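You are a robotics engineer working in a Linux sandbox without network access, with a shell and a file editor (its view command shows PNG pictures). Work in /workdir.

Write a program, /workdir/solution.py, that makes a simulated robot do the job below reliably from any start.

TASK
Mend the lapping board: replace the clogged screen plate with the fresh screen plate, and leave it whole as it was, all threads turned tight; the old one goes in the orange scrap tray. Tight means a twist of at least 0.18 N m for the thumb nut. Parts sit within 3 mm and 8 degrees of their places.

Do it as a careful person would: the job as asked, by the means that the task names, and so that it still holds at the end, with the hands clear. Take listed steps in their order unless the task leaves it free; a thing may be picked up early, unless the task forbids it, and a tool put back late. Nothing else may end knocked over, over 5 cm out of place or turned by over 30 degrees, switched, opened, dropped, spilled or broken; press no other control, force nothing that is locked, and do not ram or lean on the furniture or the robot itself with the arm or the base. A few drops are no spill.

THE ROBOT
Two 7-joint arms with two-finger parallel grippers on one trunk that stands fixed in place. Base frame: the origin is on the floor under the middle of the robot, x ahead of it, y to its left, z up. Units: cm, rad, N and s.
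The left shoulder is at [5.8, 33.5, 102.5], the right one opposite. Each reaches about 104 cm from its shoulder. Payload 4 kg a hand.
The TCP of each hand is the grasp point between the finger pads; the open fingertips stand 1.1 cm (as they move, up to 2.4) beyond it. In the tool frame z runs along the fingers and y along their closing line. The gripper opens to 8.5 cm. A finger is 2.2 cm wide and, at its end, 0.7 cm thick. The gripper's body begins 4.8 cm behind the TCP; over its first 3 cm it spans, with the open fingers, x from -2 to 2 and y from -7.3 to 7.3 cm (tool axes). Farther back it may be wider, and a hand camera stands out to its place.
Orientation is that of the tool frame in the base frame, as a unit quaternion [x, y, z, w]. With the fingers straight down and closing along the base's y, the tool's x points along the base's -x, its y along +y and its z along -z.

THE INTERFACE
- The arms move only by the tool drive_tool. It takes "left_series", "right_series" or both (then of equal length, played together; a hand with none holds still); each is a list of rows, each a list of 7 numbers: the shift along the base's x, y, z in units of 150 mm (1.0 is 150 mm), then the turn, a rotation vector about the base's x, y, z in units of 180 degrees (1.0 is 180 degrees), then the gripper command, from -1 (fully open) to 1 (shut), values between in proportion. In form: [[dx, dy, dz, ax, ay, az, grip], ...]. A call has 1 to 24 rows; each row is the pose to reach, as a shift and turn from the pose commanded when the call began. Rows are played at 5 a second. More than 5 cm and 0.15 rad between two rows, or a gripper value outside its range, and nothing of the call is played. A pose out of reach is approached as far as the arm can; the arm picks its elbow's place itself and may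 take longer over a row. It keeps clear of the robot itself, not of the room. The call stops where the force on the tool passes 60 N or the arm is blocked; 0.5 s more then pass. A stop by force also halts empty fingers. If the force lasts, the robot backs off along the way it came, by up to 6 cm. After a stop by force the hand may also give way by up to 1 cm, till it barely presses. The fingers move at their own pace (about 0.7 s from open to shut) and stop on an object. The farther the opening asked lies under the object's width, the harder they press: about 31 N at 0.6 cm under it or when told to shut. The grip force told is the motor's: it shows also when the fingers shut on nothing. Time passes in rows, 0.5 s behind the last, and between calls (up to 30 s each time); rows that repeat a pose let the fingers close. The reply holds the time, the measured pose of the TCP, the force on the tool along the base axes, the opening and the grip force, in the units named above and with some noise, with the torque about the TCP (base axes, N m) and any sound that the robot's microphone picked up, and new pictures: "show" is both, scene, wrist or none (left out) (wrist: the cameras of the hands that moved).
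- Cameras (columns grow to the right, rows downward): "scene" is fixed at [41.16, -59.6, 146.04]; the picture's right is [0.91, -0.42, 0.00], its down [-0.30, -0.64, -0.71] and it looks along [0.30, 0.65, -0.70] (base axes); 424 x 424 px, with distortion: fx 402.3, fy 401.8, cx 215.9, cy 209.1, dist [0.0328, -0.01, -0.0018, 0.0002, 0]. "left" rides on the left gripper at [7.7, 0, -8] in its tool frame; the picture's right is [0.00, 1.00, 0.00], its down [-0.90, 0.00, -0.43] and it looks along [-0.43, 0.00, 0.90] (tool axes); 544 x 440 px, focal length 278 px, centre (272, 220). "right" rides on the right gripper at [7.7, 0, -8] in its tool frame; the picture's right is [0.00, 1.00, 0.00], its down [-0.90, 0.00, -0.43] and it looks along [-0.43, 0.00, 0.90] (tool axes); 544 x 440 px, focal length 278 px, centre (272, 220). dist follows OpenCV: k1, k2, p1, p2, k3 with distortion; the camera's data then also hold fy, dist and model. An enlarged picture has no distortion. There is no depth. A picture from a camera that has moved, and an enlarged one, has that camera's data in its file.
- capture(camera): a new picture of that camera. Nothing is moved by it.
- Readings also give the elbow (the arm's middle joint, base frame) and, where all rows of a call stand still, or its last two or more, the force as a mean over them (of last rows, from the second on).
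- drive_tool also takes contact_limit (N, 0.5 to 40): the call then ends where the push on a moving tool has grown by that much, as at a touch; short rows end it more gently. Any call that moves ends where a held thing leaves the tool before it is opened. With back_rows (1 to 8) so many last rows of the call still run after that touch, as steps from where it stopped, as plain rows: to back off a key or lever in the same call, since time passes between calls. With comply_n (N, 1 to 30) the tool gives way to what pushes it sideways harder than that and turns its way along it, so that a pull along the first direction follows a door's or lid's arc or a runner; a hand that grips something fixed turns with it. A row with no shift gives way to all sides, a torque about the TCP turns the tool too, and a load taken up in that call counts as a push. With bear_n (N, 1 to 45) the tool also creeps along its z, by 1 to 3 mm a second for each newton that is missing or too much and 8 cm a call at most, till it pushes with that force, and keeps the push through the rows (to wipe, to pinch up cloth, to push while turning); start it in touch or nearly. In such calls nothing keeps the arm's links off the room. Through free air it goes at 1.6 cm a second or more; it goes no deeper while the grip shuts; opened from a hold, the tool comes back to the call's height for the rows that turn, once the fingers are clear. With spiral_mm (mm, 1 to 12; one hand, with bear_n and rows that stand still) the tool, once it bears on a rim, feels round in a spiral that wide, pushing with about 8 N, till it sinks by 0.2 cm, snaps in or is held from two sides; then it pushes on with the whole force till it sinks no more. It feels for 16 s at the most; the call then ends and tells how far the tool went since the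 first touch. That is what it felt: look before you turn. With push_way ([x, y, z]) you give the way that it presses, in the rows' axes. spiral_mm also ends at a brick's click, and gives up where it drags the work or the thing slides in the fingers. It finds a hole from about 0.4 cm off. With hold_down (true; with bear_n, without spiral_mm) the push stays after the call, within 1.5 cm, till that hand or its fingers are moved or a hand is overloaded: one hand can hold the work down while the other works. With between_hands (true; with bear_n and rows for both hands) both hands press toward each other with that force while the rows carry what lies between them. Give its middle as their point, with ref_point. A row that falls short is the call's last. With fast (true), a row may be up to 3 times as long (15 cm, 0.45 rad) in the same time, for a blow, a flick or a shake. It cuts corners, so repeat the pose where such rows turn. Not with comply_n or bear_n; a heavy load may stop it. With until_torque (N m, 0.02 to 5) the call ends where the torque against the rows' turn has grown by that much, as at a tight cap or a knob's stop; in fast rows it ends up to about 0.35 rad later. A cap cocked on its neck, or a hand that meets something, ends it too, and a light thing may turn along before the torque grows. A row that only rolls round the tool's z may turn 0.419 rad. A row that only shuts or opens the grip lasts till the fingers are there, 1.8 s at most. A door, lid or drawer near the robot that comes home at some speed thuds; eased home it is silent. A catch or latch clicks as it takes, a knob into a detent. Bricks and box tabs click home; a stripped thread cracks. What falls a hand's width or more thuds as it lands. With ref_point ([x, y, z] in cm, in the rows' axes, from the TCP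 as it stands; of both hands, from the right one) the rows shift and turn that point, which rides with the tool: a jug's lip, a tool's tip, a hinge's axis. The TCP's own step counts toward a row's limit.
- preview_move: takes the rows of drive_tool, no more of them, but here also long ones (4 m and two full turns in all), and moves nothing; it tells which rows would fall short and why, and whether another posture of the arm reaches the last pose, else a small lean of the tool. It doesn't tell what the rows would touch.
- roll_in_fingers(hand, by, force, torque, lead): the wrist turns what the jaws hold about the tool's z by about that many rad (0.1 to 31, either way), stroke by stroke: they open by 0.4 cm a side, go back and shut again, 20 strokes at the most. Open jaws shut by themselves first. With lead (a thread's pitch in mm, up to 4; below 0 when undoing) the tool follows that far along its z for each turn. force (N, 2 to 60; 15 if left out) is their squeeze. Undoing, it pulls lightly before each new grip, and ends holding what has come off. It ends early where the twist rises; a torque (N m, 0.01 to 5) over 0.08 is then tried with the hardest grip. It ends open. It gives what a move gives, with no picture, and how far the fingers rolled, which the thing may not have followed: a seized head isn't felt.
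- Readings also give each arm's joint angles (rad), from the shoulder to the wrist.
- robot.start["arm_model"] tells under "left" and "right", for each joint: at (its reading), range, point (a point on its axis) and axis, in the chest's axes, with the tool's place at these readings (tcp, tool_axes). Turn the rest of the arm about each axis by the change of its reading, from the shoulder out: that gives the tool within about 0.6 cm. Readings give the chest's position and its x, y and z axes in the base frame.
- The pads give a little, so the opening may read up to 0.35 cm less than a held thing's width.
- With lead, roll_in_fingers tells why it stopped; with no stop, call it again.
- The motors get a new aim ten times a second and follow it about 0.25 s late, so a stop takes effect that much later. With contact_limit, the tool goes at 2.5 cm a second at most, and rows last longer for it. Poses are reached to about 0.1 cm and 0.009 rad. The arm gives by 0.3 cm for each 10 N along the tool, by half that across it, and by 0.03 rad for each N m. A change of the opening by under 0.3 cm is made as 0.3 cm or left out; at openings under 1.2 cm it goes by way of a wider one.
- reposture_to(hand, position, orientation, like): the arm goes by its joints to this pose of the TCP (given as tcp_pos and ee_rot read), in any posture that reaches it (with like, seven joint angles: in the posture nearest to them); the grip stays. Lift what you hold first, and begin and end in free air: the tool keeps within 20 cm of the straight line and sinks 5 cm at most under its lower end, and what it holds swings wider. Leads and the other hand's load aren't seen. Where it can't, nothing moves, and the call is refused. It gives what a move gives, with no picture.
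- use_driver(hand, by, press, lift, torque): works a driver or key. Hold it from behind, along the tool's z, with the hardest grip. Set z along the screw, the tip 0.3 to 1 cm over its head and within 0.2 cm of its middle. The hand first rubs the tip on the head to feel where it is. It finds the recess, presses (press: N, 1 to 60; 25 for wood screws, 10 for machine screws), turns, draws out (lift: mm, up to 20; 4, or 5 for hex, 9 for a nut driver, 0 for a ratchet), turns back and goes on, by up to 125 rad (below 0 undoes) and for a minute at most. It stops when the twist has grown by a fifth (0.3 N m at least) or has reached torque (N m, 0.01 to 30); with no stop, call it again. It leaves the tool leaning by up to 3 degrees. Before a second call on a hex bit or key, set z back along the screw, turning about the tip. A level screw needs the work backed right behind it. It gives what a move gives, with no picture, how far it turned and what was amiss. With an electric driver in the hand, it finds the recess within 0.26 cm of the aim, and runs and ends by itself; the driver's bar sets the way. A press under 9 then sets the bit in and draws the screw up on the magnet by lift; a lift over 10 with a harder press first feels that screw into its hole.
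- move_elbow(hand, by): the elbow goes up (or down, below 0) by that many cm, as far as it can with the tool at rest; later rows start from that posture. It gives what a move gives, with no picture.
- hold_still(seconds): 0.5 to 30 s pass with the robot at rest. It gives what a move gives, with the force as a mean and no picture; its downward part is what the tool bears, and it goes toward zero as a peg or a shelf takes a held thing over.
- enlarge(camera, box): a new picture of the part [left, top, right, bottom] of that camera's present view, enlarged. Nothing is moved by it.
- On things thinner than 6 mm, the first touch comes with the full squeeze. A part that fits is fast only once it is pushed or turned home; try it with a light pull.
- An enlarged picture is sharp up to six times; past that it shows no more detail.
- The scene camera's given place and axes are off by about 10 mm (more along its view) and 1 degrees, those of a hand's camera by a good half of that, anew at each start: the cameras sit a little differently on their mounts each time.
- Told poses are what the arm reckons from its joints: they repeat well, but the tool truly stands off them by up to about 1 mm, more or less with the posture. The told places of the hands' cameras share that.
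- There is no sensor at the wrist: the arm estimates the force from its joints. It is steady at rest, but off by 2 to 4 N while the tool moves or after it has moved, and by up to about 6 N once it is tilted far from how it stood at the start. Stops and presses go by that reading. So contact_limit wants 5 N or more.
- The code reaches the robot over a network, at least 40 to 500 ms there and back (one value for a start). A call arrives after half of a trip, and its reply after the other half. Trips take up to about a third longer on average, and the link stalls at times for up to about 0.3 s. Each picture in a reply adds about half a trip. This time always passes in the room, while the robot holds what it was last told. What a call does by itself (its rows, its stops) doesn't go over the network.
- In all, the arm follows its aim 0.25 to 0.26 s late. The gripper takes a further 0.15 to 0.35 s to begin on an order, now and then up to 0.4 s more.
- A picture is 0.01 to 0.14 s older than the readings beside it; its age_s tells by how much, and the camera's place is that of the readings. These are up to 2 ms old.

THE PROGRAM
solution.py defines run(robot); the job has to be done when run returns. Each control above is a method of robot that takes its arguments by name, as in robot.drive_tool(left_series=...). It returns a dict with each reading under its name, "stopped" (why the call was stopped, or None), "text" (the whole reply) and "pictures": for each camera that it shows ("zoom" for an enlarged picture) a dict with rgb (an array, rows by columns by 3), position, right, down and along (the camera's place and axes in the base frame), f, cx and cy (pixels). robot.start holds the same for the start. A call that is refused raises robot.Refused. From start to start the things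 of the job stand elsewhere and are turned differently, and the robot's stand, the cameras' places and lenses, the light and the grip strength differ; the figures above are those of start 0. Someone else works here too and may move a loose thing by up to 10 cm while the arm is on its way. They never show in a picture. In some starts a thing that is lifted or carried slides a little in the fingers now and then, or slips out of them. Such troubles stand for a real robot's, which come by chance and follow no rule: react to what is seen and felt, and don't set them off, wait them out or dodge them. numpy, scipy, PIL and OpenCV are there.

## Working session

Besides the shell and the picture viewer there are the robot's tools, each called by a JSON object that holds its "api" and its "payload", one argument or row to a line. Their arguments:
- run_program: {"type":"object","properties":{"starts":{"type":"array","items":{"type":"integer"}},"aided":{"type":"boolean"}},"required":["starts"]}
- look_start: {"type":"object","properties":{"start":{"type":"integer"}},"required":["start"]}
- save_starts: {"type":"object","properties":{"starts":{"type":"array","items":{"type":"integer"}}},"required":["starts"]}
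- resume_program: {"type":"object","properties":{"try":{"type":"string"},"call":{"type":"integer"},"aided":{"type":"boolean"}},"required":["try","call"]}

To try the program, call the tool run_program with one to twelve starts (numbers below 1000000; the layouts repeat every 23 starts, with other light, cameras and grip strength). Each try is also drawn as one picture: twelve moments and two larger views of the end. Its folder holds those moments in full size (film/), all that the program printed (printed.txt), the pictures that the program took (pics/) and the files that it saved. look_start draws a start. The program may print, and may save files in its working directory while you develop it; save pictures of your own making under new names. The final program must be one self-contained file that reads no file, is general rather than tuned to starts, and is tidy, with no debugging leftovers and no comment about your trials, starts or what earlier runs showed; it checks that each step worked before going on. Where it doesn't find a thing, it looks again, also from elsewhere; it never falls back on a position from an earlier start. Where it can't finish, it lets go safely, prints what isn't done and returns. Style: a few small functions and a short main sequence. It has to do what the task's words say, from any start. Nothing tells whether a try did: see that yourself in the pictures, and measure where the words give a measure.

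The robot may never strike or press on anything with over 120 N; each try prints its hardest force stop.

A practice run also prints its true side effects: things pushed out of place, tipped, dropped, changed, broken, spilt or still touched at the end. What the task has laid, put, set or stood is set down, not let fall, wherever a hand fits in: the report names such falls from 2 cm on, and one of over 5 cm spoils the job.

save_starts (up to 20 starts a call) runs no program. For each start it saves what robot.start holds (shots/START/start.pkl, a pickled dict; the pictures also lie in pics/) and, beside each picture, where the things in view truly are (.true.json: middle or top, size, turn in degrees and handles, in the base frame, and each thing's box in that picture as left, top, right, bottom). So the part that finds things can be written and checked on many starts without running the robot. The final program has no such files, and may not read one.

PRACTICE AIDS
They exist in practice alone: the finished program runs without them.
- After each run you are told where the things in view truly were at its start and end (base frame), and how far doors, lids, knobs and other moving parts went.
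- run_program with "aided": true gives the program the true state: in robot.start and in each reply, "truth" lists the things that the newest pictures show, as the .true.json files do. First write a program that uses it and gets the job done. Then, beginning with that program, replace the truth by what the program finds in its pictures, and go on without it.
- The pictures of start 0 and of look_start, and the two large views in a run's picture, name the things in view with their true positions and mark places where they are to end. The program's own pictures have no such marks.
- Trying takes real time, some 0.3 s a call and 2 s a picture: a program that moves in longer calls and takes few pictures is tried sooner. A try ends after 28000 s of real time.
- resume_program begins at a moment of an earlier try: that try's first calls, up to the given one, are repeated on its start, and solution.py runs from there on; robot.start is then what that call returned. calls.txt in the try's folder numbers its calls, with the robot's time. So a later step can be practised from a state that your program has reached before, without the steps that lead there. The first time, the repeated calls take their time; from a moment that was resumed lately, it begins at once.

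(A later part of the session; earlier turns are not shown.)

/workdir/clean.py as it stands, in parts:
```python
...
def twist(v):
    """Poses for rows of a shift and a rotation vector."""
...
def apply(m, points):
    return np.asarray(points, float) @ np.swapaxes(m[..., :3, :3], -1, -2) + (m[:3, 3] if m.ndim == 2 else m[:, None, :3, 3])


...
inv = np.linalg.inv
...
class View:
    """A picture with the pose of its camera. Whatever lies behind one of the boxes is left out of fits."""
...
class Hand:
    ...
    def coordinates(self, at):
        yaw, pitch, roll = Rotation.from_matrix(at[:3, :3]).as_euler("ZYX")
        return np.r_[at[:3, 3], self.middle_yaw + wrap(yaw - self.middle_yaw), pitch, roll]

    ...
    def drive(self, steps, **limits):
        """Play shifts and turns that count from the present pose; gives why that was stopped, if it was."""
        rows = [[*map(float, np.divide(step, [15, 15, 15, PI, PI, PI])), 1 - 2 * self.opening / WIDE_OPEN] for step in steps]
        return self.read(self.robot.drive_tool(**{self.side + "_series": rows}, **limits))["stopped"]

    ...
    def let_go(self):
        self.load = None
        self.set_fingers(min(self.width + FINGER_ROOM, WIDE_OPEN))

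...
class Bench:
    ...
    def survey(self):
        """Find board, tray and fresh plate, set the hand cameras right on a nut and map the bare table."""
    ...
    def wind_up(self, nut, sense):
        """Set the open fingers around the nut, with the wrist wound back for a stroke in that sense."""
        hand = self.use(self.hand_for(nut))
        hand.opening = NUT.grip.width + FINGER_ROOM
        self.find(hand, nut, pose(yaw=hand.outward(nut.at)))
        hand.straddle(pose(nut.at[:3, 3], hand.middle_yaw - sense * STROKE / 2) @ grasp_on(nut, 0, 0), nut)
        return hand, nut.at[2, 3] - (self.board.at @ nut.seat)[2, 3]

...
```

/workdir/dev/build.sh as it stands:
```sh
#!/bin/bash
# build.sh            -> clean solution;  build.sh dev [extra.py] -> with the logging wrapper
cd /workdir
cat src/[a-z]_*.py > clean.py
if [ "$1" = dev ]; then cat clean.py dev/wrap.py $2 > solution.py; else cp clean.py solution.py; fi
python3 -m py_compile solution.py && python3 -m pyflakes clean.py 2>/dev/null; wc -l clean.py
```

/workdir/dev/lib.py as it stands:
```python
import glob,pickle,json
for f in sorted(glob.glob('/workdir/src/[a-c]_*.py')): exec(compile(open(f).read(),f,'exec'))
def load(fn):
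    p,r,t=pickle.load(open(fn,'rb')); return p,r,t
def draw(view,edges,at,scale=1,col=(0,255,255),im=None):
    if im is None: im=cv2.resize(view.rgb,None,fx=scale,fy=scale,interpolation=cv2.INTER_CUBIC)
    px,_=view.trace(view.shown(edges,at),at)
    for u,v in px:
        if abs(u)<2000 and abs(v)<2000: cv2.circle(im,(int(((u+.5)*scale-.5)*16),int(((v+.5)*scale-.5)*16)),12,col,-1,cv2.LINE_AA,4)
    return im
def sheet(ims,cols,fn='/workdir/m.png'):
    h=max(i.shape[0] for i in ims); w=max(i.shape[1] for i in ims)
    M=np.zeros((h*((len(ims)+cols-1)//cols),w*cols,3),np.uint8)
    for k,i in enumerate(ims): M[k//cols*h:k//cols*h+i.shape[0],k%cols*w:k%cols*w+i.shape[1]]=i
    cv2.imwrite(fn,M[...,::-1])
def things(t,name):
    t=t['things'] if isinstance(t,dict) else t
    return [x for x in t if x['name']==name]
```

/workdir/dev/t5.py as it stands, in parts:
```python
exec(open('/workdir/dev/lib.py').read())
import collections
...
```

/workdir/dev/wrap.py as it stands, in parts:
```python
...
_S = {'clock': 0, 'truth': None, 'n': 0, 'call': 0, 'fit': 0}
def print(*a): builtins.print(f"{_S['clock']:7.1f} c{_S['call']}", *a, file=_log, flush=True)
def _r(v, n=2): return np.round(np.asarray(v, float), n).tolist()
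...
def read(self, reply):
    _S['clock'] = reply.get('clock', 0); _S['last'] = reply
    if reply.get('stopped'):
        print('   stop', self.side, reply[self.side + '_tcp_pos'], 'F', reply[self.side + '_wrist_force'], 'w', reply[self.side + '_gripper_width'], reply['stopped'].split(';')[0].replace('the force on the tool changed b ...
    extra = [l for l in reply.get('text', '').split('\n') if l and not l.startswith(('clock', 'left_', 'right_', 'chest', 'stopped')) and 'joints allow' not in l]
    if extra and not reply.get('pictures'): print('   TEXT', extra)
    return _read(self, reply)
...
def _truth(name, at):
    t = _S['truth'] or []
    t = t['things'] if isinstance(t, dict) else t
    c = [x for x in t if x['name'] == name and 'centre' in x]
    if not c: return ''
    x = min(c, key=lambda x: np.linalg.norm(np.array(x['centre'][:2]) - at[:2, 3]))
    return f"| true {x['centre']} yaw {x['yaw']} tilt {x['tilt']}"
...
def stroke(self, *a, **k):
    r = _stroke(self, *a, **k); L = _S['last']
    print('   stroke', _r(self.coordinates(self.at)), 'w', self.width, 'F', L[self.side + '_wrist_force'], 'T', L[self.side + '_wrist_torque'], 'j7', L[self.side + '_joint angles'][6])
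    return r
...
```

```bash
cd /workdir; grep -v -E "stroke|LET_GO" runs/014_start1/log.txt | awk '$1>800 && $1<1010' | cut -c1-200 | sed 's/ | true/ |/'; grep -E "stroke|TIGHTEN|NUT" runs/014_start1/log.txt | awk '$1>1030' | cut -c1-200 | sed 's/ | true/ |/'
```

```text
  809.0 c323   -> [67.98, -1.35, 79.47] [-175.6, 11.5, -0.3]
  812.3 c326   fit62 BOARD 0.74 [67.69, 8.67, 75.2] [-85.4, 0.0, 0.0] d=[-0.07, 0.01, 0.0] [0.0, 0.0, 0.0] | [67.7, 8.6, 77.5] yaw -85.0 tilt 0
  812.3 c327   fit63 CLAMP 0.84 [68.42, -1.31, 78.2] [4.6, 0.0, 0.0] d=[-0.06, -0.0, 0.0] [0.0, 0.0, 0.1] | [68.4, -1.4, 77.6] yaw -85.0 tilt 0
  812.3 c327 MOUNT ['guide fence', 0.0]
  817.6 c329   fit64 FENCE 0.74 [59.5, -3.45, 75.45] [97.0, 0.1, 14.0] d=[0.04, -0.07, 0.0] [-0.0, 0.0, -0.2] | [59.2, -3.5, 74.5] yaw 97.0 tilt 14
  829.1 c334 TAKE ['guide fence', '[2.5, -2.2, -0.88] [0.0, 0.0, 0.0]']
  829.1 c334   -> left [57.72, -6.2, 76.88] [96.6, -0.1, 0.1] w 1.2 gf 43.5 stretch 65.6
  838.0 c337   fit65 BOARD 0.96 [67.69, 8.68, 75.2] [-85.4, 0.0, 0.0] d=[-0.01, 0.0, 0.0] [0.0, 0.0, 0.0] | [67.7, 8.6, 77.5] yaw -85.0 tilt 0
  842.6 c339   fit66 FENCE 0.86 [67.74, 8.65, 84.02] [-85.6, 0.4, 0.2] d=[-0.03, 0.01, -0.15] [0.0, 0.4, -0.1] | [67.7, 8.6, 83.2] yaw -86.0 tilt 0
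  851.3 c343    stop left [69.69, 11.38, 81.03] F [1.8, -0.6, 1.8] w 1.2 stopped in row 13 (left hand): contact
  852.8 c344    stop left [69.69, 11.35, 81.02] F [0.3, 0.4, 1.9] w 1.2 stopped in row 3 (left hand): contact
  852.8 c344 Trying again: the guide fence stopped short of its place.
  852.8 c344 MOUNT ['guide fence', 0.0]
  859.8 c347   fit67 BOARD 0.93 [67.69, 8.67, 75.2] [-85.5, 0.0, 0.0] d=[0.01, -0.0, 0.0] [0.0, 0.0, -0.1] | [67.7, 8.6, 77.5] yaw -85.0 tilt 0
  864.5 c349   fit68 FENCE 0.86 [67.63, 8.68, 84.17] [-85.6, 0.3, -0.0] d=[-0.0, 0.0, -0.04] [0.0, 0.2, 0.0] | [67.6, 8.6, 83.4] yaw -86.0 tilt 0
  873.3 c353    stop left [69.65, 11.22, 81.03] F [1.6, 0.2, -2.4] w 1.2 stopped in row 13 (left hand): contact
  874.7 c354    stop left [69.71, 11.2, 80.88] F [2.5, 0.1, -1.3] w 1.2 stopped in row 3 (left hand): contact
  874.7 c354 Trying again: the guide fence stopped short of its place.
  874.7 c354 MOUNT ['guide fence', 0.0]
  881.7 c357   fit69 BOARD 0.95 [67.7, 8.64, 75.2] [-85.5, 0.0, 0.0] d=[0.02, 0.01, 0.0] [0.0, 0.0, 0.1] | [67.7, 8.6, 77.5] yaw -85.0 tilt 0
  886.5 c359   fit70 FENCE 0.86 [67.58, 8.66, 84.22] [-85.8, -0.3, 0.1] d=[-0.0, -0.0, 0.01] [-0.0, -0.2, 0.0] | [67.6, 8.6, 83.4] yaw -86.0 tilt 1
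  897.0 c364   -> [69.69, 11.32, 79.95] [-85.4, -0.6, -0.1]
  900.5 c367   fit71 BOARD 0.84 [67.63, 8.59, 75.2] [-85.4, 0.0, 0.0] d=[0.05, -0.08, 0.0] [0.0, 0.0, 0.0] | [67.7, 8.6, 77.5] yaw -85.0 tilt 0
  900.5 c368   fit72 FENCE 0.72 [67.69, 8.67, 79.0] [-85.3, 0.0, 0.0] d=[-0.08, 0.07, 0.0] [0.0, 0.0, 0.1] | [67.7, 8.6, 78.0] yaw -85.0 tilt 0
  900.5 c368 MOUNT ['nylon collar', 0.0]
  906.6 c370   fit73 COLLAR 0.67 [67.08, 37.01, 74.8] [7.6, 0.0, 0.0] d=[-0.03, 0.07, 0.0] [0.0, 0.0, -0.0] | [67.1, 37.0, 74.4] yaw -84.0 tilt 0
  917.1 c374 TAKE ['nylon collar', '[-0.0, -0.0, -1.68] [-150.0, 0.0, 0.0]']
  917.1 c374   -> left [67.08, 37.0, 76.44] [157.7, 0.2, -0.0] w 2.0 gf 43.6 stretch 61.5
  924.4 c377   fit74 BOARD 0.94 [67.69, 8.62, 75.2] [-85.3, 0.0, 0.0] d=[-0.03, 0.06, 0.0] [0.0, 0.0, 0.1] | [67.7, 8.6, 77.5] yaw -85.0 tilt 0
  924.4 c378   fit75 STUD 0.84 [66.88, 18.58, 81.0] [4.7, 0.0, 0.0] d=[0.01, -0.02, 0.0] [0.0, 0.0, -0.0] 
  927.5 c380   fit76 COLLAR 0.77 [66.85, 18.58, 83.05] [4.8, -1.7, -0.0] d=[-0.06, 0.01, -0.08] [0.0, -1.6, -0.0] | [66.9, 18.5, 82.7] yaw -87.0 tilt 0
  936.8 c385   -> [66.96, 18.53, 81.5] [154.8, -1.8, 0.9]
  939.9 c388   fit77 BOARD 0.94 [67.68, 8.64, 75.2] [-85.4, 0.0, 0.0] d=[-0.04, -0.01, 0.0] [0.0, 0.0, -0.0] | [67.7, 8.6, 77.5] yaw -85.0 tilt 0
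  939.9 c389   fit78 COLLAR 0.87 [66.85, 18.47, 79.8] [4.6, 0.0, 0.0] d=[-0.03, -0.14, 0.0] [0.0, 0.0, -0.0] | [66.9, 18.5, 79.4] yaw -88.0 tilt 0
  939.9 c389 MOUNT ['nylon collar', 0.0]
  949.2 c393   fit79 COLLAR 0.62 [74.11, -10.41, 74.8] [-7.8, 0.0, 0.0] d=[0.04, 0.05, 0.0] [0.0, 0.0, -0.0] | [74.1, -10.4, 74.4] yaw -93.0 tilt 0
  962.5 c399 TAKE ['nylon collar', '[-0.09, 0.0, -1.91] [149.5, 9.9, -5.8]']
  962.5 c399   -> right [73.7, -10.56, 76.71] [-157.8, 11.7, 0.1] w 1.95 gf 44.2 stretch 65.6
  969.6 c402   fit80 BOARD 0.82 [67.83, 8.66, 75.2] [-85.7, 0.0, 0.0] d=[-0.0, 0.16, 0.0] [0.0, 0.0, -0.3] | [67.7, 8.6, 77.5] yaw -85.0 tilt 0
  969.6 c403   fit81 STUD 0.75 [68.52, -1.4, 81.0] [4.3, 0.0, 0.0] d=[-0.07, -0.08, 0.0] [0.0, 0.0, 0.0] 
  972.5 c405   fit82 COLLAR 0.71 [68.36, -1.51, 82.74] [4.5, -2.0, 0.0] d=[-0.15, -0.09, -0.33] [0.0, -2.2, -0.0] | [68.4, -1.4, 82.6] yaw -79.0 tilt 0
  980.0 c409    stop right [68.35, -1.53, 83.57] F [-0.4, 1.6, 1.3] w 1.95 stopped in row 7 (right hand): contact
  981.3 c410    stop right [68.37, -1.52, 83.62] F [-0.5, 1.8, 1.5] w 1.95 stopped in row 3 (right hand): contact
  981.3 c410 Trying again: the nylon collar stopped short of its place.
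  981.3 c410 MOUNT ['nylon collar', 0.0]
  984.9 c413   fit83 BOARD 0.80 [67.79, 8.65, 75.2] [-85.7, 0.0, 0.0] d=[-0.07, 0.03, 0.0] [0.0, 0.0, 0.0] | [67.7, 8.6, 77.5] yaw -85.0 tilt 0
  984.9 c414   fit84 STUD 0.76 [68.49, -1.43, 81.0] [4.3, 0.0, 0.0] d=[-0.07, -0.1, 0.0] [0.0, 0.0, 0.0] 
  987.9 c416   fit85 COLLAR 0.72 [68.45, -1.39, 83.15] [4.4, -0.2, -0.2] d=[-0.01, -0.01, -0.02] [0.0, -0.2, 0.0] | [68.5, -1.3, 83.0] yaw -79.0 tilt 2
  997.2 c421   -> [68.28, -1.6, 81.89] [-146.1, 9.3, -1.3]
 1000.4 c424   fit86 BOARD 0.83 [67.76, 8.62, 75.2] [-85.7, 0.0, 0.0] d=[-0.07, 0.03, 0.0] [0.0, 0.0, -0.0] | [67.7, 8.6, 77.5] yaw -85.0 tilt 0
 1000.4 c425   fit87 COLLAR 0.67 [68.45, -1.43, 79.8] [4.3, 0.0, 0.0] d=[-0.07, -0.07, 0.0] [0.0, 0.0, -0.0] | [68.5, -1.4, 79.4] yaw -78.0 tilt 0
 1000.4 c425 MOUNT ['thumb nut', 0.65]
 1009.8 c429   fit88 NUT 0.77 [57.51, 18.01, 75.5] [172.4, 0.0, 0.0] d=[0.01, 0.03, 0.0] [0.0, 0.0, 0.0] | [57.5, 18.0, 74.7] yaw 39.0 tilt 0
 1030.8 c439   fit91 NUT 0.68 [66.81, 18.55, 83.72] [154.3, 0.2, 0.1] d=[0.05, 0.02, -0.01] [-0.0, 0.1, 0.0] | [66.8, 18.6, 83.1] yaw 21.0 tilt 0
 1043.1 c448   fit93 NUT 0.75 [66.87, 18.62, 81.83] [4.6, 0.0, 0.0] d=[-0.0, -0.0, 0.53] [0.0, 0.0, -0.0] | [66.9, 18.6, 81.1] yaw 21.0 tilt 0
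 1043.1 c448 TIGHTEN ['thumb nut']
 1046.2 c451   fit95 NUT 0.76 [66.89, 18.6, 81.81] [4.6, 0.0, 0.0] d=[0.01, -0.01, 0.51] [0.0, 0.0, -0.0] | [66.9, 18.6, 81.1] yaw 21.0 tilt 0
 1061.2 c454    stroke [66.98, 18.65, 82.69, 0.1, 0.0, -0.0] w 2.88 F [1.1, -0.6, 3.0] T [0.14, 0.02, -0.13] j7 2.334
 1067.4 c455    stroke [66.91, 18.57, 82.61, 5.5, -0.0, -0.0] w 4.25 F [2.2, -0.5, -0.2] T [-0.01, 0.14, -0.03] j7 -2.157
 1073.7 c456    stroke [66.96, 18.63, 82.6, 0.1, -0.01, -0.0] w 2.88 F [4.3, 0.5, 0.9] T [0.1, 0.35, -0.19] j7 2.368
 1080.0 c457    stroke [66.93, 18.58, 82.57, 5.5, -0.0, -0.0] w 4.25 F [1.5, 0.8, -0.3] T [-0.17, 0.1, -0.04] j7 -2.049
 1086.2 c458    stroke [66.94, 18.64, 82.49, 0.1, -0.0, -0.0] w 2.8 F [1.2, -0.1, 0.8] T [0.06, 0.08, -0.17] j7 2.309
 1092.5 c459    stroke [66.93, 18.62, 82.48, 5.5, -0.0, -0.0] w 4.28 F [1.3, 0.8, -0.6] T [-0.04, 0.01, -0.15] j7 -2.115
 1098.8 c460    stroke [66.93, 18.63, 82.41, 0.1, -0.0, -0.0] w 2.85 F [1.8, -0.5, 0.5] T [0.12, 0.21, -0.27] j7 2.285
 1104.9 c461    stroke [66.96, 18.57, 82.38, 5.51, -0.01, -0.0] w 4.25 F [2.1, -0.3, 0.0] T [0.09, 0.13, -0.21] j7 -2.107
 1111.2 c462    stroke [66.95, 18.64, 82.31, 0.1, -0.01, -0.0] w 2.88 F [1.9, -1.0, 1.0] T [0.14, 0.04, -0.2] j7 2.339
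 1117.3 c463    stroke [66.92, 18.62, 82.33, 5.5, -0.0, -0.0] w 4.25 F [1.1, -0.1, -0.2] T [-0.02, 0.19, -0.3] j7 -2.07
 1165.5 c464    TEXT ['fingers rolled: 10.577', 'strokes: 5']
 1170.2 c468   fit97 NUT 0.72 [66.88, 18.64, 81.26] [4.7, 0.0, 0.0] d=[0.0, -0.01, -0.04] [0.0, 0.0, 0.0] | [66.9, 18.6, 80.5] yaw -2.0 tilt 0
 1174.4 c470   fit98 NUT 0.80 [68.0, -11.51, 75.5] [-142.4, 0.0, 0.0] d=[-0.07, -0.05, 0.0] [0.0, 0.0, 0.0] | [68.0, -11.6, 74.7] yaw 43.0 tilt 0
 1198.1 c482   fit101 NUT 0.66 [68.6, -1.34, 83.96] [-145.5, -2.4, 0.4] d=[-0.05, 0.08, 0.08] [0.0, -2.6, -0.0] | [68.6, -1.4, 83.2] yaw 40.0 tilt 1
 1210.0 c491   fit103 NUT 0.72 [68.5, -1.32, 81.86] [4.4, 0.0, 0.0] d=[0.01, -0.03, 0.56] [0.0, 0.0, 0.0] | [68.5, -1.4, 81.1] yaw 40.0 tilt 0
 1210.0 c491 TIGHTEN ['thumb nut']
 1220.3 c496   fit105 NUT 0.64 [68.48, -1.41, 81.8] [4.2, 0.0, 0.0] d=[-0.04, -0.08, 0.5] [0.0, 0.0, 0.0] | [68.5, -1.4, 81.1] yaw 40.0 tilt 0
 1236.1 c499    stroke [68.48, -1.36, 82.71, -5.5, -0.0, 0.0] w 2.8 F [-0.8, 0.5, -0.3] T [-0.23, -0.02, 0.01] j7 -2.56
 1242.8 c500    stroke [68.52, -1.41, 82.7, -0.1, -0.0, -0.0] w 4.28 F [1.4, -0.4, -0.8] T [0.08, 0.26, 0.04] j7 2.351
 1249.6 c501    stroke [68.5, -1.35, 82.63, -5.5, -0.0, -0.0] w 2.88 F [0.0, 0.8, 0.0] T [-0.15, 0.06, 0.01] j7 -2.594
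 1256.2 c502    stroke [68.5, -1.44, 82.55, -0.1, 0.0, 0.0] w 4.25 F [-0.2, 1.6, -1.4] T [-0.34, 0.08, 0.02] j7 2.347
 1263.7 c503    stroke [68.5, -1.34, 82.54, -5.5, 0.0, 0.0] w 2.88 F [1.6, -1.8, -0.3] T [0.19, 0.23, 0.15] j7 -2.594
 1270.5 c504    stroke [68.5, -1.41, 82.47, -0.09, -0.0, 0.0] w 4.25 F [2.0, -0.5, -0.1] T [-0.05, 0.36, 0.02] j7 2.349
 1277.1 c505    stroke [68.5, -1.36, 82.43, -5.5, 0.0, 0.0] w 2.8 F [1.0, 0.0, -1.7] T [-0.04, 0.09, -0.02] j7 -2.59
 1283.8 c506    stroke [68.51, -1.39, 82.46, -0.09, 0.0, 0.0] w 4.28 F [0.3, -0.4, 0.5] T [0.05, 0.16, 0.08] j7 2.405
 1334.7 c507    TEXT ['fingers rolled: 12.008', 'strokes: 5']
 1365.0 c508    TEXT ['fingers rolled: 4.363', 'strokes: 4']
 1368.4 c512   fit107 NUT 0.64 [68.43, -1.41, 81.2] [4.3, 0.0, 0.0] d=[-0.06, -0.09, -0.1] [0.0, 0.0, 0.0] | [68.5, -1.4, 80.5] yaw 24.0 tilt 0
```

```bash
cd /workdir; cat >> dev/lib.py <<'EOF'
def loadfit(run,n,kind='fit'):
    d=pickle.load(open(f'/workdir/runs/{run}/{kind}{n:03d}.pkl','rb'))
    rgb=cv2.imdecode(d['png'],1)
    v=View(dict(f=d['focal'],cx=d['centre'][0]+.5,cy=d['centre'][1]+.5,rgb=rgb),d['told'],inv(d['told'])@d['camera'],d['boxes'])
    return v,globals().get(d['name']),d
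EOF
cat > dev/sf.py <<'EOF'
# sf.py run n n n ... : show fits (yellow: guess, cyan: result)
import sys; exec(open('/workdir/dev/lib.py').read())
ims=[]; run=None
for a in sys.argv[1:]:
    if '_' in a: run=a; continue
    v,s,d=loadfit(run,int(a.lstrip('s')),'search' if a[0]=='s' else 'fit')
    im=None
    if 'guess' in d: im=draw(v,s.edges,d['guess'],col=(255,255,0))
    im=draw(v,s.edges,d['at'],im=im) if d['at'] is not None else v.rgb.copy()
    cv2.putText(im,f"{run} {a} {d['score']:.2f}",(4,14),0,0.45,(255,0,255),1); ims.append(im)
sheet(ims,min(len(ims),3))
EOF
python3 dev/sf.py 014_start0 52 78 93 72 46; python3 dev/sf.py 014_start0 52 78 93 72 46 014_start1 82
```

```text
(no output)
```

View /workdir/m.png

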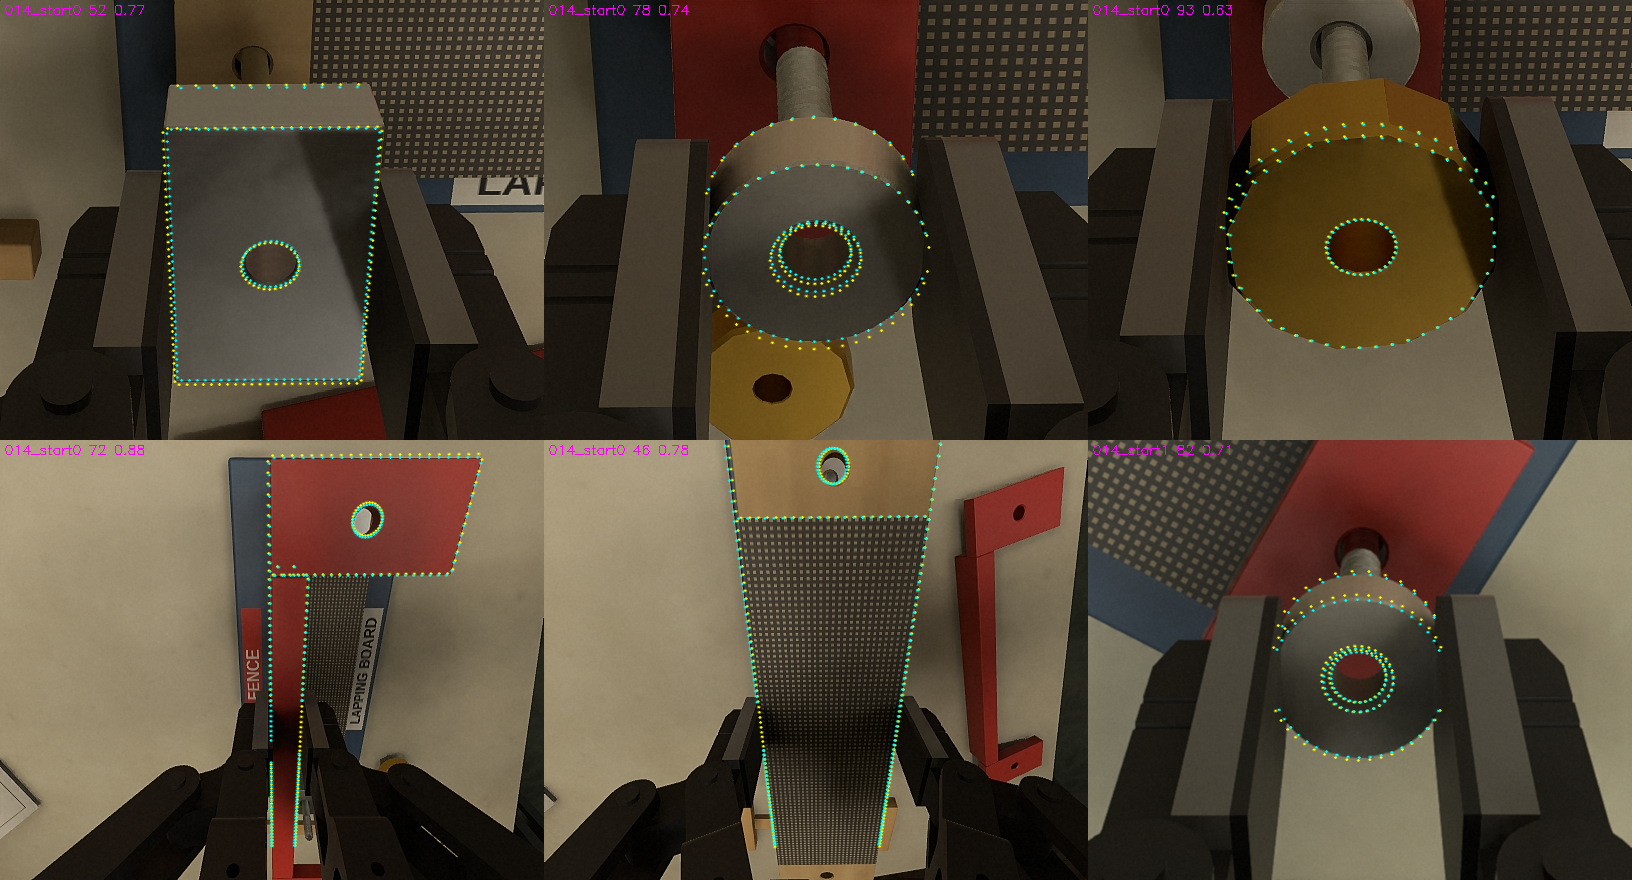

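```bash
cd /workdir; cat > dev/t8.py <<'EOF'
import sys; exec(open('/workdir/dev/lib.py').read())
import os
def cal(sights,height,scale=None,zw=0.2):
    def misfit(x):
        s=x[8] if scale is None else scale
        gaps=[apply(inv(t@twist(x[:6])),(*x[6:8],height)) for t,_ in sights]
        gaps=[np.r_[(p[:2]-q[:2]*p[2]/q[2])/0.02,(p[2]-q[2]*s)/zw] for p,(_,q) in zip(gaps,sights)]
        return np.r_[np.ravel(gaps),x[:3]/0.6,x[3:6]/0.012,(x[8]-1)/0.1]
    t,q=sights[0]
    r=least_squares(misfit,np.r_[np.zeros(6),apply(t,q)[:2],1.0]); return r
for run in sys.argv[1:]:
    for ns in (range(1,6),range(6,11)):
        sights=[]
        for n in ns:
            v,s,d=loadfit(run,n); sights.append((v.told,apply(inv(v.camera),d['at'][:3,3])))
        for sc in (1.0,None):
            r=cal(sights,81.3,sc,0.2 if sc else 0.08)
            print(run,ns[0],np.round(r.x[:3],2),np.round(np.degrees(r.x[3:6]),2),np.round(r.x[6:],3),np.round(r.fun[2:15:3],1), round(np.std(r.fun[:15]),2))
EOF
python3 dev/t8.py 013_start1 014_start0 014_start1
```

```text
013_start1 1 [0.14 0.01 0.33] [ 0.27 -0.26  0.26] [68.991 -1.258  1.   ] [0.2 0.5 0.  0.9 0.7] 0.47
013_start1 1 [0.13 0.01 0.3 ] [ 0.25 -0.22  0.24] [68.992 -1.256  1.008] [-0.7 -0.2 -0.9  1.2  0.9] 0.61
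013_start1 6 [-0.27 -0.18  0.17] [-0.35  0.27  0.41] [66.944 18.69   1.   ] [0.  0.4 1.  0.2 0.5] 0.52
013_start1 6 [-0.28 -0.17  0.16] [-0.31  0.31  0.39] [66.944 18.69   1.005] [-0.9 -0.2  1.5 -0.5  0.3] 0.65
014_start0 1 [ 0.04 -0.27 -0.21] [ 0.3   0.01 -0.18] [63.094 -2.031  1.   ] [0.1 0.  0.3 0.5 0.1] 0.27
014_start0 1 [ 0.04 -0.25 -0.2 ] [ 0.36  0.03 -0.19] [63.094 -2.031  1.002] [-0.2 -0.4  0.3  0.8 -0.3] 0.37
014_start0 6 [-0.53  0.27  0.21] [-0.32 -0.02  0.44] [68.745 17.244  1.   ] [-0.4 -0.5 -0.4 -0.7  0. ] 0.42
014_start0 6 [-0.53  0.3   0.26] [-0.2 -0.   0.4] [68.744 17.244  0.993] [ 0.   0.3 -0.2 -1.   0.8] 0.46
014_start1 1 [0.22 0.13 0.47] [ 0.76 -0.58  0.32] [68.968 -1.274  1.   ] [ 0.1  0.2 -0.4  0.2 -0.2] 0.4
014_start1 1 [0.23 0.11 0.44] [ 0.65 -0.59  0.34] [68.968 -1.273  1.001] [ 0.2  0.3 -1.   0.6 -0.2] 0.52
014_start1 6 [-0.25 -0.15  0.23] [-0.21  0.2   0.24] [66.935 18.695  1.   ] [-0.3  0.1  0.6 -0.2  0.2] 0.24
014_start1 6 [-0.26 -0.13  0.25] [-0.12  0.25  0.21] [66.934 18.695  1.   ] [-0.8  0.1  1.2 -0.8  0.3] 0.47
```

```bash
cd /workdir; cat > dev/x2.py <<'EOF'
def mend(bench):
    bench.survey()
    nut = bench.nuts[0]
    hand, undone = bench.wind_up(nut, 1)
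    def look(tag):
        hand.robot.capture(camera=hand.side)
        L = _S['last']
        print('NOTE', tag, _truth('thumb nut', nut.at), 'yaw', _r(np.degrees(hand.coordinates(hand.at)[3]), 1), 'T', L[hand.side + '_wrist_torque'], 'w', hand.width, L[hand.side + '_grip_force'])
    look('start')
    hand.stroke(0.0, 0, 0)
    for k in range(8):
        hand.drive([np.array([0, 0, 0, 0, 0, 0.03])] * 4)
        look('undo')
    hand.stroke(1.5, 0.02, 0)
    look('undone')
    hand.let_go()
    for torque in (0.1, 0.18, 0.25, 0.3, 0.4, 0.5, 0.6, 0.8, 1.0):
        reply = hand.read(hand.robot.roll_in_fingers(hand=hand.side, by=4.0, force=30, torque=torque, lead=1.0))
        print('NOTE keys', [k for k in reply if not k.startswith(('left', 'right'))]) if torque == 0.1 else None
        look(f'torque {torque}')
        hand.opening = hand.width
EOF
dev/build.sh dev dev/x2.py
```

```text
980 clean.py
```

{"api": "run_program", "payload": {
  "starts": [0,8],
  "aided": true
}}

```text
start 0: the program ran to its end; ended at 340 s after 85 calls; force stops 0; side effects: none; picture: runs/015_start0/film.png
truly, at the start (base frame, cm): lapping board middle [65.9, 7.5, 77.5], turned -106.0 degrees; fresh screen plate middle [71.6, 25.5, 75.6], turned -18.0 degrees; guide fence middle [65.9, 7.5, 78.0], turned -106.0 degrees; screen clamp middle [68.7, 17.1, 77.6], turned -106.0 degrees; nylon collar middle [68.7, 17.1, 79.4], turned -106.0 degrees; screen clamp middle [63.1, -2.1, 77.6], turned -106.0 degrees; nylon collar middle [63.1, -2.1, 79.4], turned -106.0 degrees; thumb nut middle [68.7, 17.1, 80.5], turned -106.0 degrees; thumb nut middle [63.1, -2.1, 80.5], turned -106.0 degrees; clogged screen plate middle [65.9, 7.5, 76.6], turned -106.0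 degrees; orange scrap tray top [72.6, -21.3, 74.4], turned 62.0 degrees; plate rest middle [71.6, 25.5, 74.6], turned -108.0 degrees; scrap tray middle [72.6, -21.3, 75.4], turned 62.0 degrees
truly, at the end (base frame, cm): lapping board middle [65.9, 7.5, 77.5], turned -106.0 degrees; fresh screen plate middle [71.6, 25.5, 75.6], turned -18.0 degrees; guide fence middle [65.9, 7.5, 78.0], turned -106.0 degrees; screen clamp middle [68.7, 17.1, 77.6], turned -106.0 degrees; nylon collar middle [68.7, 17.1, 79.4], turned -107.0 degrees; screen clamp middle [63.1, -2.1, 77.6], turned -106.0 degrees; nylon collar middle [63.1, -2.1, 79.4], turned -106.0 degrees; thumb nut middle [68.7, 17.1, 80.5], turned -130.0 degrees; thumb nut middle [63.1, -2.1, 80.5], turned -106.0 degrees; clogged screen plate middle [65.9, 7.5, 76.6], turned -106.0 degrees; orange scrap tray top [72.6, -21.3, 74.4], turned 62.0 degrees; wax signet pattern middle [69.5, -48.7, 76.4], turned -90.0 degrees; pattern block middle [69.5, -55.0, 74.8], turned -90.0 degrees; wax bezel pattern middle [74.1, -48.7, 76.6], turned -90.0 degrees; plate rest middle [71.6, 25.5, 74.6], turned -108.0 degrees

start 8: the program ran to its end; ended at 310 s after 86 calls; force stops 0; side effects: none; picture: runs/015_start8/film.png
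truly, at the start (base frame, cm): lapping board middle [58.8, 6.4, 77.5], turned -94.0 degrees; fresh screen plate middle [63.9, 25.4, 75.6], turned -3.0 degrees; guide fence middle [58.8, 6.4, 78.0], turned -94.0 degrees; screen clamp middle [59.5, 16.4, 77.6], turned -94.0 degrees; nylon collar middle [59.5, 16.4, 79.4], turned -94.0 degrees; screen clamp middle [58.1, -3.6, 77.6], turned -94.0 degrees; nylon collar middle [58.1, -3.6, 79.4], turned -94.0 degrees; thumb nut middle [59.5, 16.4, 80.5], turned -94.0 degrees; thumb nut middle [58.1, -3.6, 80.5], turned -94.0 degrees; clogged screen plate middle [58.8, 6.4, 76.6], turned -94.0 degrees; orange scrap tray top [69.5, -20.0, 74.4], turned -90.0 degrees; scrap tray middle [69.5, -20.0, 75.4], turned -90.0 degrees; plate rest middle [63.9, 25.4, 74.6], turned -93.0 degrees; wax band pattern middle [64.9, -38.7, 76.3], turned -90.0 degrees; wax signet pattern middle [69.5, -38.7, 76.4], turned -90.0 degrees; wax band pattern middle [64.9, -42.9, 76.3], turned -90.0 degrees
truly, at the end (base frame, cm): lapping board middle [58.8, 6.4, 77.5], turned -94.0 degrees; fresh screen plate middle [63.9, 25.4, 75.6], turned -3.0 degrees; guide fence middle [58.8, 6.4, 78.0], turned -94.0 degrees; screen clamp middle [59.5, 16.4, 77.6], turned -94.0 degrees; nylon collar middle [59.5, 16.4, 79.4], turned -94.0 degrees; thumb nut middle [59.5, 16.4, 80.5], turned -117.0 degrees; thumb nut middle [58.1, -3.6, 80.5], turned -94.0 degrees; clogged screen plate middle [58.8, 6.4, 76.6], turned -94.0 degrees; orange scrap tray top [69.5, -20.0, 74.4], turned -90.0 degrees; plate rest middle [63.9, 25.4, 74.6], turned -93.0 degrees; wax signet pattern middle [69.5, -42.9, 76.4], turned -90.0 degrees; wax signet pattern middle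 [69.5, -38.7, 76.4], turned -90.0 degrees; wax signet pattern middle [69.5, -47.1, 76.4], turned -90.0 degrees; wax signet pattern middle [69.5, -51.3, 76.4], turned -90.0 degrees; pattern block middle [69.5, -45.0, 74.8], turned -90.0 degrees; wax bezel pattern middle [74.1, -42.9, 76.6], turned -90.0 degrees
```

```bash
cd /workdir; for s in 0 8; do grep -E "NOTE|TEXT|stop" runs/015_start$s/log.txt | cut -c1-200; done
```

```text
  104.8 c44 NOTE start | true [68.7, 17.1, 80.5] yaw -106.0 tilt 0 yaw 5.7 T [0.23, -0.38, 0.15] w 4.22 0.0
  108.8 c47 NOTE undo | true [68.7, 17.1, 80.5] yaw -105.0 tilt 0 yaw 7.5 T [0.02, -0.5, 0.15] w 2.84 31.3
  110.8 c49 NOTE undo | true [68.7, 17.1, 80.5] yaw -103.0 tilt 0 yaw 9.1 T [0.1, -0.39, 0.18] w 2.84 31.3
  112.7 c51 NOTE undo | true [68.7, 17.1, 80.5] yaw -101.0 tilt 0 yaw 10.8 T [0.07, -0.47, 0.09] w 2.84 30.9
  114.7 c53 NOTE undo | true [68.7, 17.1, 80.5] yaw -100.0 tilt 0 yaw 12.5 T [0.07, -0.34, 0.08] w 2.84 30.8
  116.7 c55 NOTE undo | true [68.7, 17.1, 80.5] yaw -98.0 tilt 0 yaw 14.4 T [-0.11, -0.34, 0.08] w 2.84 31.0
  118.6 c57 NOTE undo | true [68.7, 17.1, 80.5] yaw -96.0 tilt 0 yaw 16.1 T [0.07, -0.6, 0.07] w 2.84 30.8
  120.7 c59 NOTE undo | true [68.7, 17.1, 80.5] yaw -94.0 tilt 0 yaw 17.8 T [0.0, -0.36, 0.09] w 2.84 30.2
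  122.6 c61 NOTE undo | true [68.7, 17.1, 80.5] yaw -92.0 tilt 0 yaw 19.5 T [0.02, -0.33, 0.13] w 2.84 30.6
  125.0 c63 NOTE undone | true [68.7, 17.1, 80.6] yaw -6.0 tilt 0 yaw 105.7 T [0.35, -0.19, 0.2] w 2.84 30.6
  142.5 c65    stop left [68.71, 17.25, 82.21] F [-0.8, -1.0, -0.4] w 4.32 the twist at the wrist rose to the torque asked for
  142.5 c65    TEXT ['fingers rolled: 1.257', 'strokes: 3']
  142.5 c65 NOTE keys ['stopped', 'text', 'clock', 'chest position', 'chest axes', 'fingers rolled', 'strokes', 'truth', 'pictures']
  142.5 c66 NOTE torque 0.1 | true [68.7, 17.1, 80.5] yaw -96.0 tilt 0 yaw 11.9 T [0.09, -0.27, 0.21] w 4.32 0.0
  165.1 c67    stop left [68.68, 17.26, 82.27] F [-0.6, -0.7, 0.0] w 4.19 the twist at the wrist rose to the torque asked for
  165.1 c67    TEXT ['fingers rolled: 0.035', 'strokes: 2']
  165.1 c68 NOTE torque 0.18 | true [68.7, 17.1, 80.5] yaw -103.0 tilt 0 yaw 182.6 T [0.18, -0.26, 0.08] w 4.19 0.1
  178.2 c69    stop left [68.69, 17.28, 82.27] F [-1.2, -0.9, -0.6] w 4.19 the twist at the wrist rose to the torque asked for
  178.2 c69    TEXT ['fingers rolled: 0.035', 'strokes: 2']
  178.2 c70 NOTE torque 0.25 | true [68.7, 17.1, 80.5] yaw -117.0 tilt 0 yaw 167.8 T [0.27, -0.4, -0.07] w 4.19 0.1
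  190.7 c71    stop left [68.67, 17.28, 82.27] F [-0.4, -0.6, -0.8] w 4.19 the twist at the wrist rose to the torque asked for
  190.7 c71    TEXT ['fingers rolled: 0.035', 'strokes: 2']
  190.7 c72 NOTE torque 0.3 | true [68.7, 17.1, 80.5] yaw -122.0 tilt 0 yaw 161.4 T [0.06, -0.12, 0.17] w 4.19 0.2
  224.4 c73    TEXT ['fingers rolled: 3.997', 'strokes: 4']
  224.4 c74 NOTE torque 0.4 | true [68.7, 17.1, 80.5] yaw -124.0 tilt 0 yaw 110.1 T [0.08, 0.0, 0.11] w 4.22 0.0
  255.8 c75    stop left [68.76, 17.23, 82.13] F [-0.7, -1.3, -0.9] w 4.32 the twist at the wrist rose to the torque asked for
  255.8 c75    TEXT ['fingers rolled: 3.403', 'strokes: 4']
  255.8 c76 NOTE torque 0.5 | true [68.7, 17.1, 80.5] yaw -126.0 tilt 0 yaw 96.3 T [0.25, -0.3, -0.06] w 4.32 0.0
  280.5 c77    TEXT ['fingers rolled: 3.997', 'strokes: 3']
  280.5 c78 NOTE torque 0.6 | true [68.7, 17.1, 80.5] yaw -127.0 tilt 0 yaw 48.7 T [0.28, 0.01, 0.05] w 4.29 0.0
  302.7 c79    TEXT ['fingers rolled: 3.997', 'strokes: 2']
  302.7 c80 NOTE torque 0.8 | true [68.7, 17.1, 80.5] yaw -129.0 tilt 0 yaw 1.3 T [-0.05, -0.05, 0.01] w 4.32 0.0
  333.3 c81    TEXT ['fingers rolled: 3.997', 'strokes: 3']
  333.3 c82 NOTE torque 1.0 | true [68.7, 17.1, 80.5] yaw -130.0 tilt 0 yaw 133.2 T [0.29, -0.05, -0.03] w 4.22 0.0
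  106.6 c44 NOTE start | true [59.5, 16.4, 80.5] yaw -94.0 tilt 0 yaw 5.8 T [-0.34, 0.16, 0.11] w 4.29 0.1
  110.8 c47 NOTE undo | true [59.5, 16.4, 80.5] yaw -94.0 tilt 0 yaw 7.3 T [-0.38, 0.01, 0.0] w 2.85 36.9
  113.0 c49 NOTE undo | true [59.5, 16.4, 80.5] yaw -93.0 tilt 0 yaw 8.9 T [-0.39, 0.09, 0.02] w 2.81 36.7
  115.2 c51 NOTE undo | true [59.5, 16.4, 80.5] yaw -92.0 tilt 0 yaw 10.7 T [-0.32, -0.03, -0.06] w 2.81 36.9
  117.3 c53 NOTE undo | true [59.5, 16.4, 80.5] yaw -90.0 tilt 0 yaw 12.3 T [-0.21, -0.06, -0.06] w 2.81 36.6
  119.4 c55 NOTE undo | true [59.5, 16.4, 80.5] yaw -89.0 tilt 0 yaw 14.1 T [-0.05, -0.06, -0.08] w 2.81 36.8
  121.6 c57 NOTE undo | true [59.5, 16.4, 80.5] yaw -87.0 tilt 0 yaw 15.7 T [-0.23, 0.09, -0.07] w 2.81 36.6
  123.7 c59 NOTE undo | true [59.5, 16.4, 80.5] yaw -85.0 tilt 0 yaw 17.5 T [-0.33, 0.14, 0.01] w 2.81 36.7
  125.9 c61 NOTE undo | true [59.5, 16.4, 80.5] yaw -84.0 tilt 0 yaw 19.1 T [-0.33, 0.03, 0.05] w 2.81 36.4
  128.5 c63 NOTE undone | true [59.5, 16.4, 80.6] yaw 1.0 tilt 0 yaw 105.5 T [0.11, 0.48, 0.16] w 2.81 36.9
  145.5 c65    stop left [59.41, 16.37, 82.28] F [1.3, 0.5, -2.1] w 4.22 the twist at the wrist rose to the torque asked for
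  145.5 c65    TEXT ['fingers rolled: 1.169', 'strokes: 3']
  145.5 c65 NOTE keys ['stopped', 'text', 'clock', 'chest position', 'chest axes', 'fingers rolled', 'strokes', 'truth', 'pictures']
  145.5 c66 NOTE torque 0.1 | true [59.5, 16.4, 80.5] yaw -83.0 tilt 0 yaw 21.9 T [-0.13, 0.08, 0.08] w 4.22 0.1
  159.2 c67    stop left [59.41, 16.36, 82.29] F [0.5, -0.1, -1.0] w 4.22 the twist at the wrist rose to the torque asked for
  159.2 c67    TEXT ['fingers rolled: 0.035', 'strokes: 2']
  159.2 c68 NOTE torque 0.18 | true [59.5, 16.4, 80.5] yaw -94.0 tilt 0 yaw 11.7 T [-0.05, 0.0, 0.08] w 4.22 0.1
  171.9 c69    stop left [59.4, 16.36, 82.3] F [1.2, -0.2, -1.3] w 4.22 the twist at the wrist rose to the torque asked for
  171.9 c69    TEXT ['fingers rolled: 0.035', 'strokes: 2']
  171.9 c70 NOTE torque 0.25 | true [59.5, 16.4, 80.5] yaw -100.0 tilt 0 yaw 4.4 T [0.03, 0.13, 0.09] w 4.22 0.0
  185.4 c71    stop left [59.4, 16.36, 82.3] F [1.6, 0.7, -0.9] w 4.22 the twist at the wrist rose to the torque asked for
  185.4 c71    TEXT ['fingers rolled: 0.017', 'strokes: 2']
  185.4 c72 NOTE torque 0.3 | true [59.5, 16.4, 80.5] yaw -105.0 tilt 0 yaw -0.1 T [-0.19, 0.22, 0.11] w 4.22 0.0
  207.9 c73    stop left [59.42, 16.37, 82.34] F [1.3, 0.0, -1.9] w 4.22 the twist at the wrist rose to the torque asked for
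  207.9 c73    TEXT ['fingers rolled: 0.035', 'strokes: 2']
  207.9 c74 NOTE torque 0.4 | true [59.5, 16.4, 80.5] yaw -111.0 tilt 0 yaw 169.7 T [-0.07, 0.04, 0.05] w 4.22 0.1
  230.5 c75    TEXT ['fingers rolled: 3.997', 'strokes: 3']
  230.5 c76 NOTE torque 0.5 | true [59.5, 16.4, 80.5] yaw -113.0 tilt 0 yaw 121.8 T [0.06, 0.15, 0.1] w 4.25 0.1
  254.1 c77    TEXT ['fingers rolled: 3.997', 'strokes: 3']
  254.1 c78 NOTE torque 0.6 | true [59.5, 16.4, 80.5] yaw -114.0 tilt 0 yaw 74.2 T [-0.17, -0.04, 0.08] w 4.33 0.1
  276.1 c79    TEXT ['fingers rolled: 3.997', 'strokes: 3']
  276.1 c80 NOTE torque 0.8 | true [59.5, 16.4, 80.5] yaw -115.0 tilt 0 yaw 26.1 T [-0.18, 0.25, 0.01] w 4.25 0.0
  301.9 c81    TEXT ['fingers rolled: 3.997', 'strokes: 2']
  301.9 c82 NOTE torque 1.0 | true [59.5, 16.4, 80.5] yaw -117.0 tilt 0 yaw 338.3 T [-0.11, -0.01, 0.16] w 4.25 0.0
  308.4 c85    TEXT ['left hand out of reach, approached as far as the arm can: row 8 (row 8: joint 6, 7 at its end (1 is at the shoulder); short by 0.4 cm and 0.052 rad)']
  309.4 c86    TEXT ['left hand out of reach, approached as far as the arm can: row 1 (row 1: joint 6, 7 at its end (1 is at the shoulder); short by 1.0 cm and 0.105 rad)']
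```

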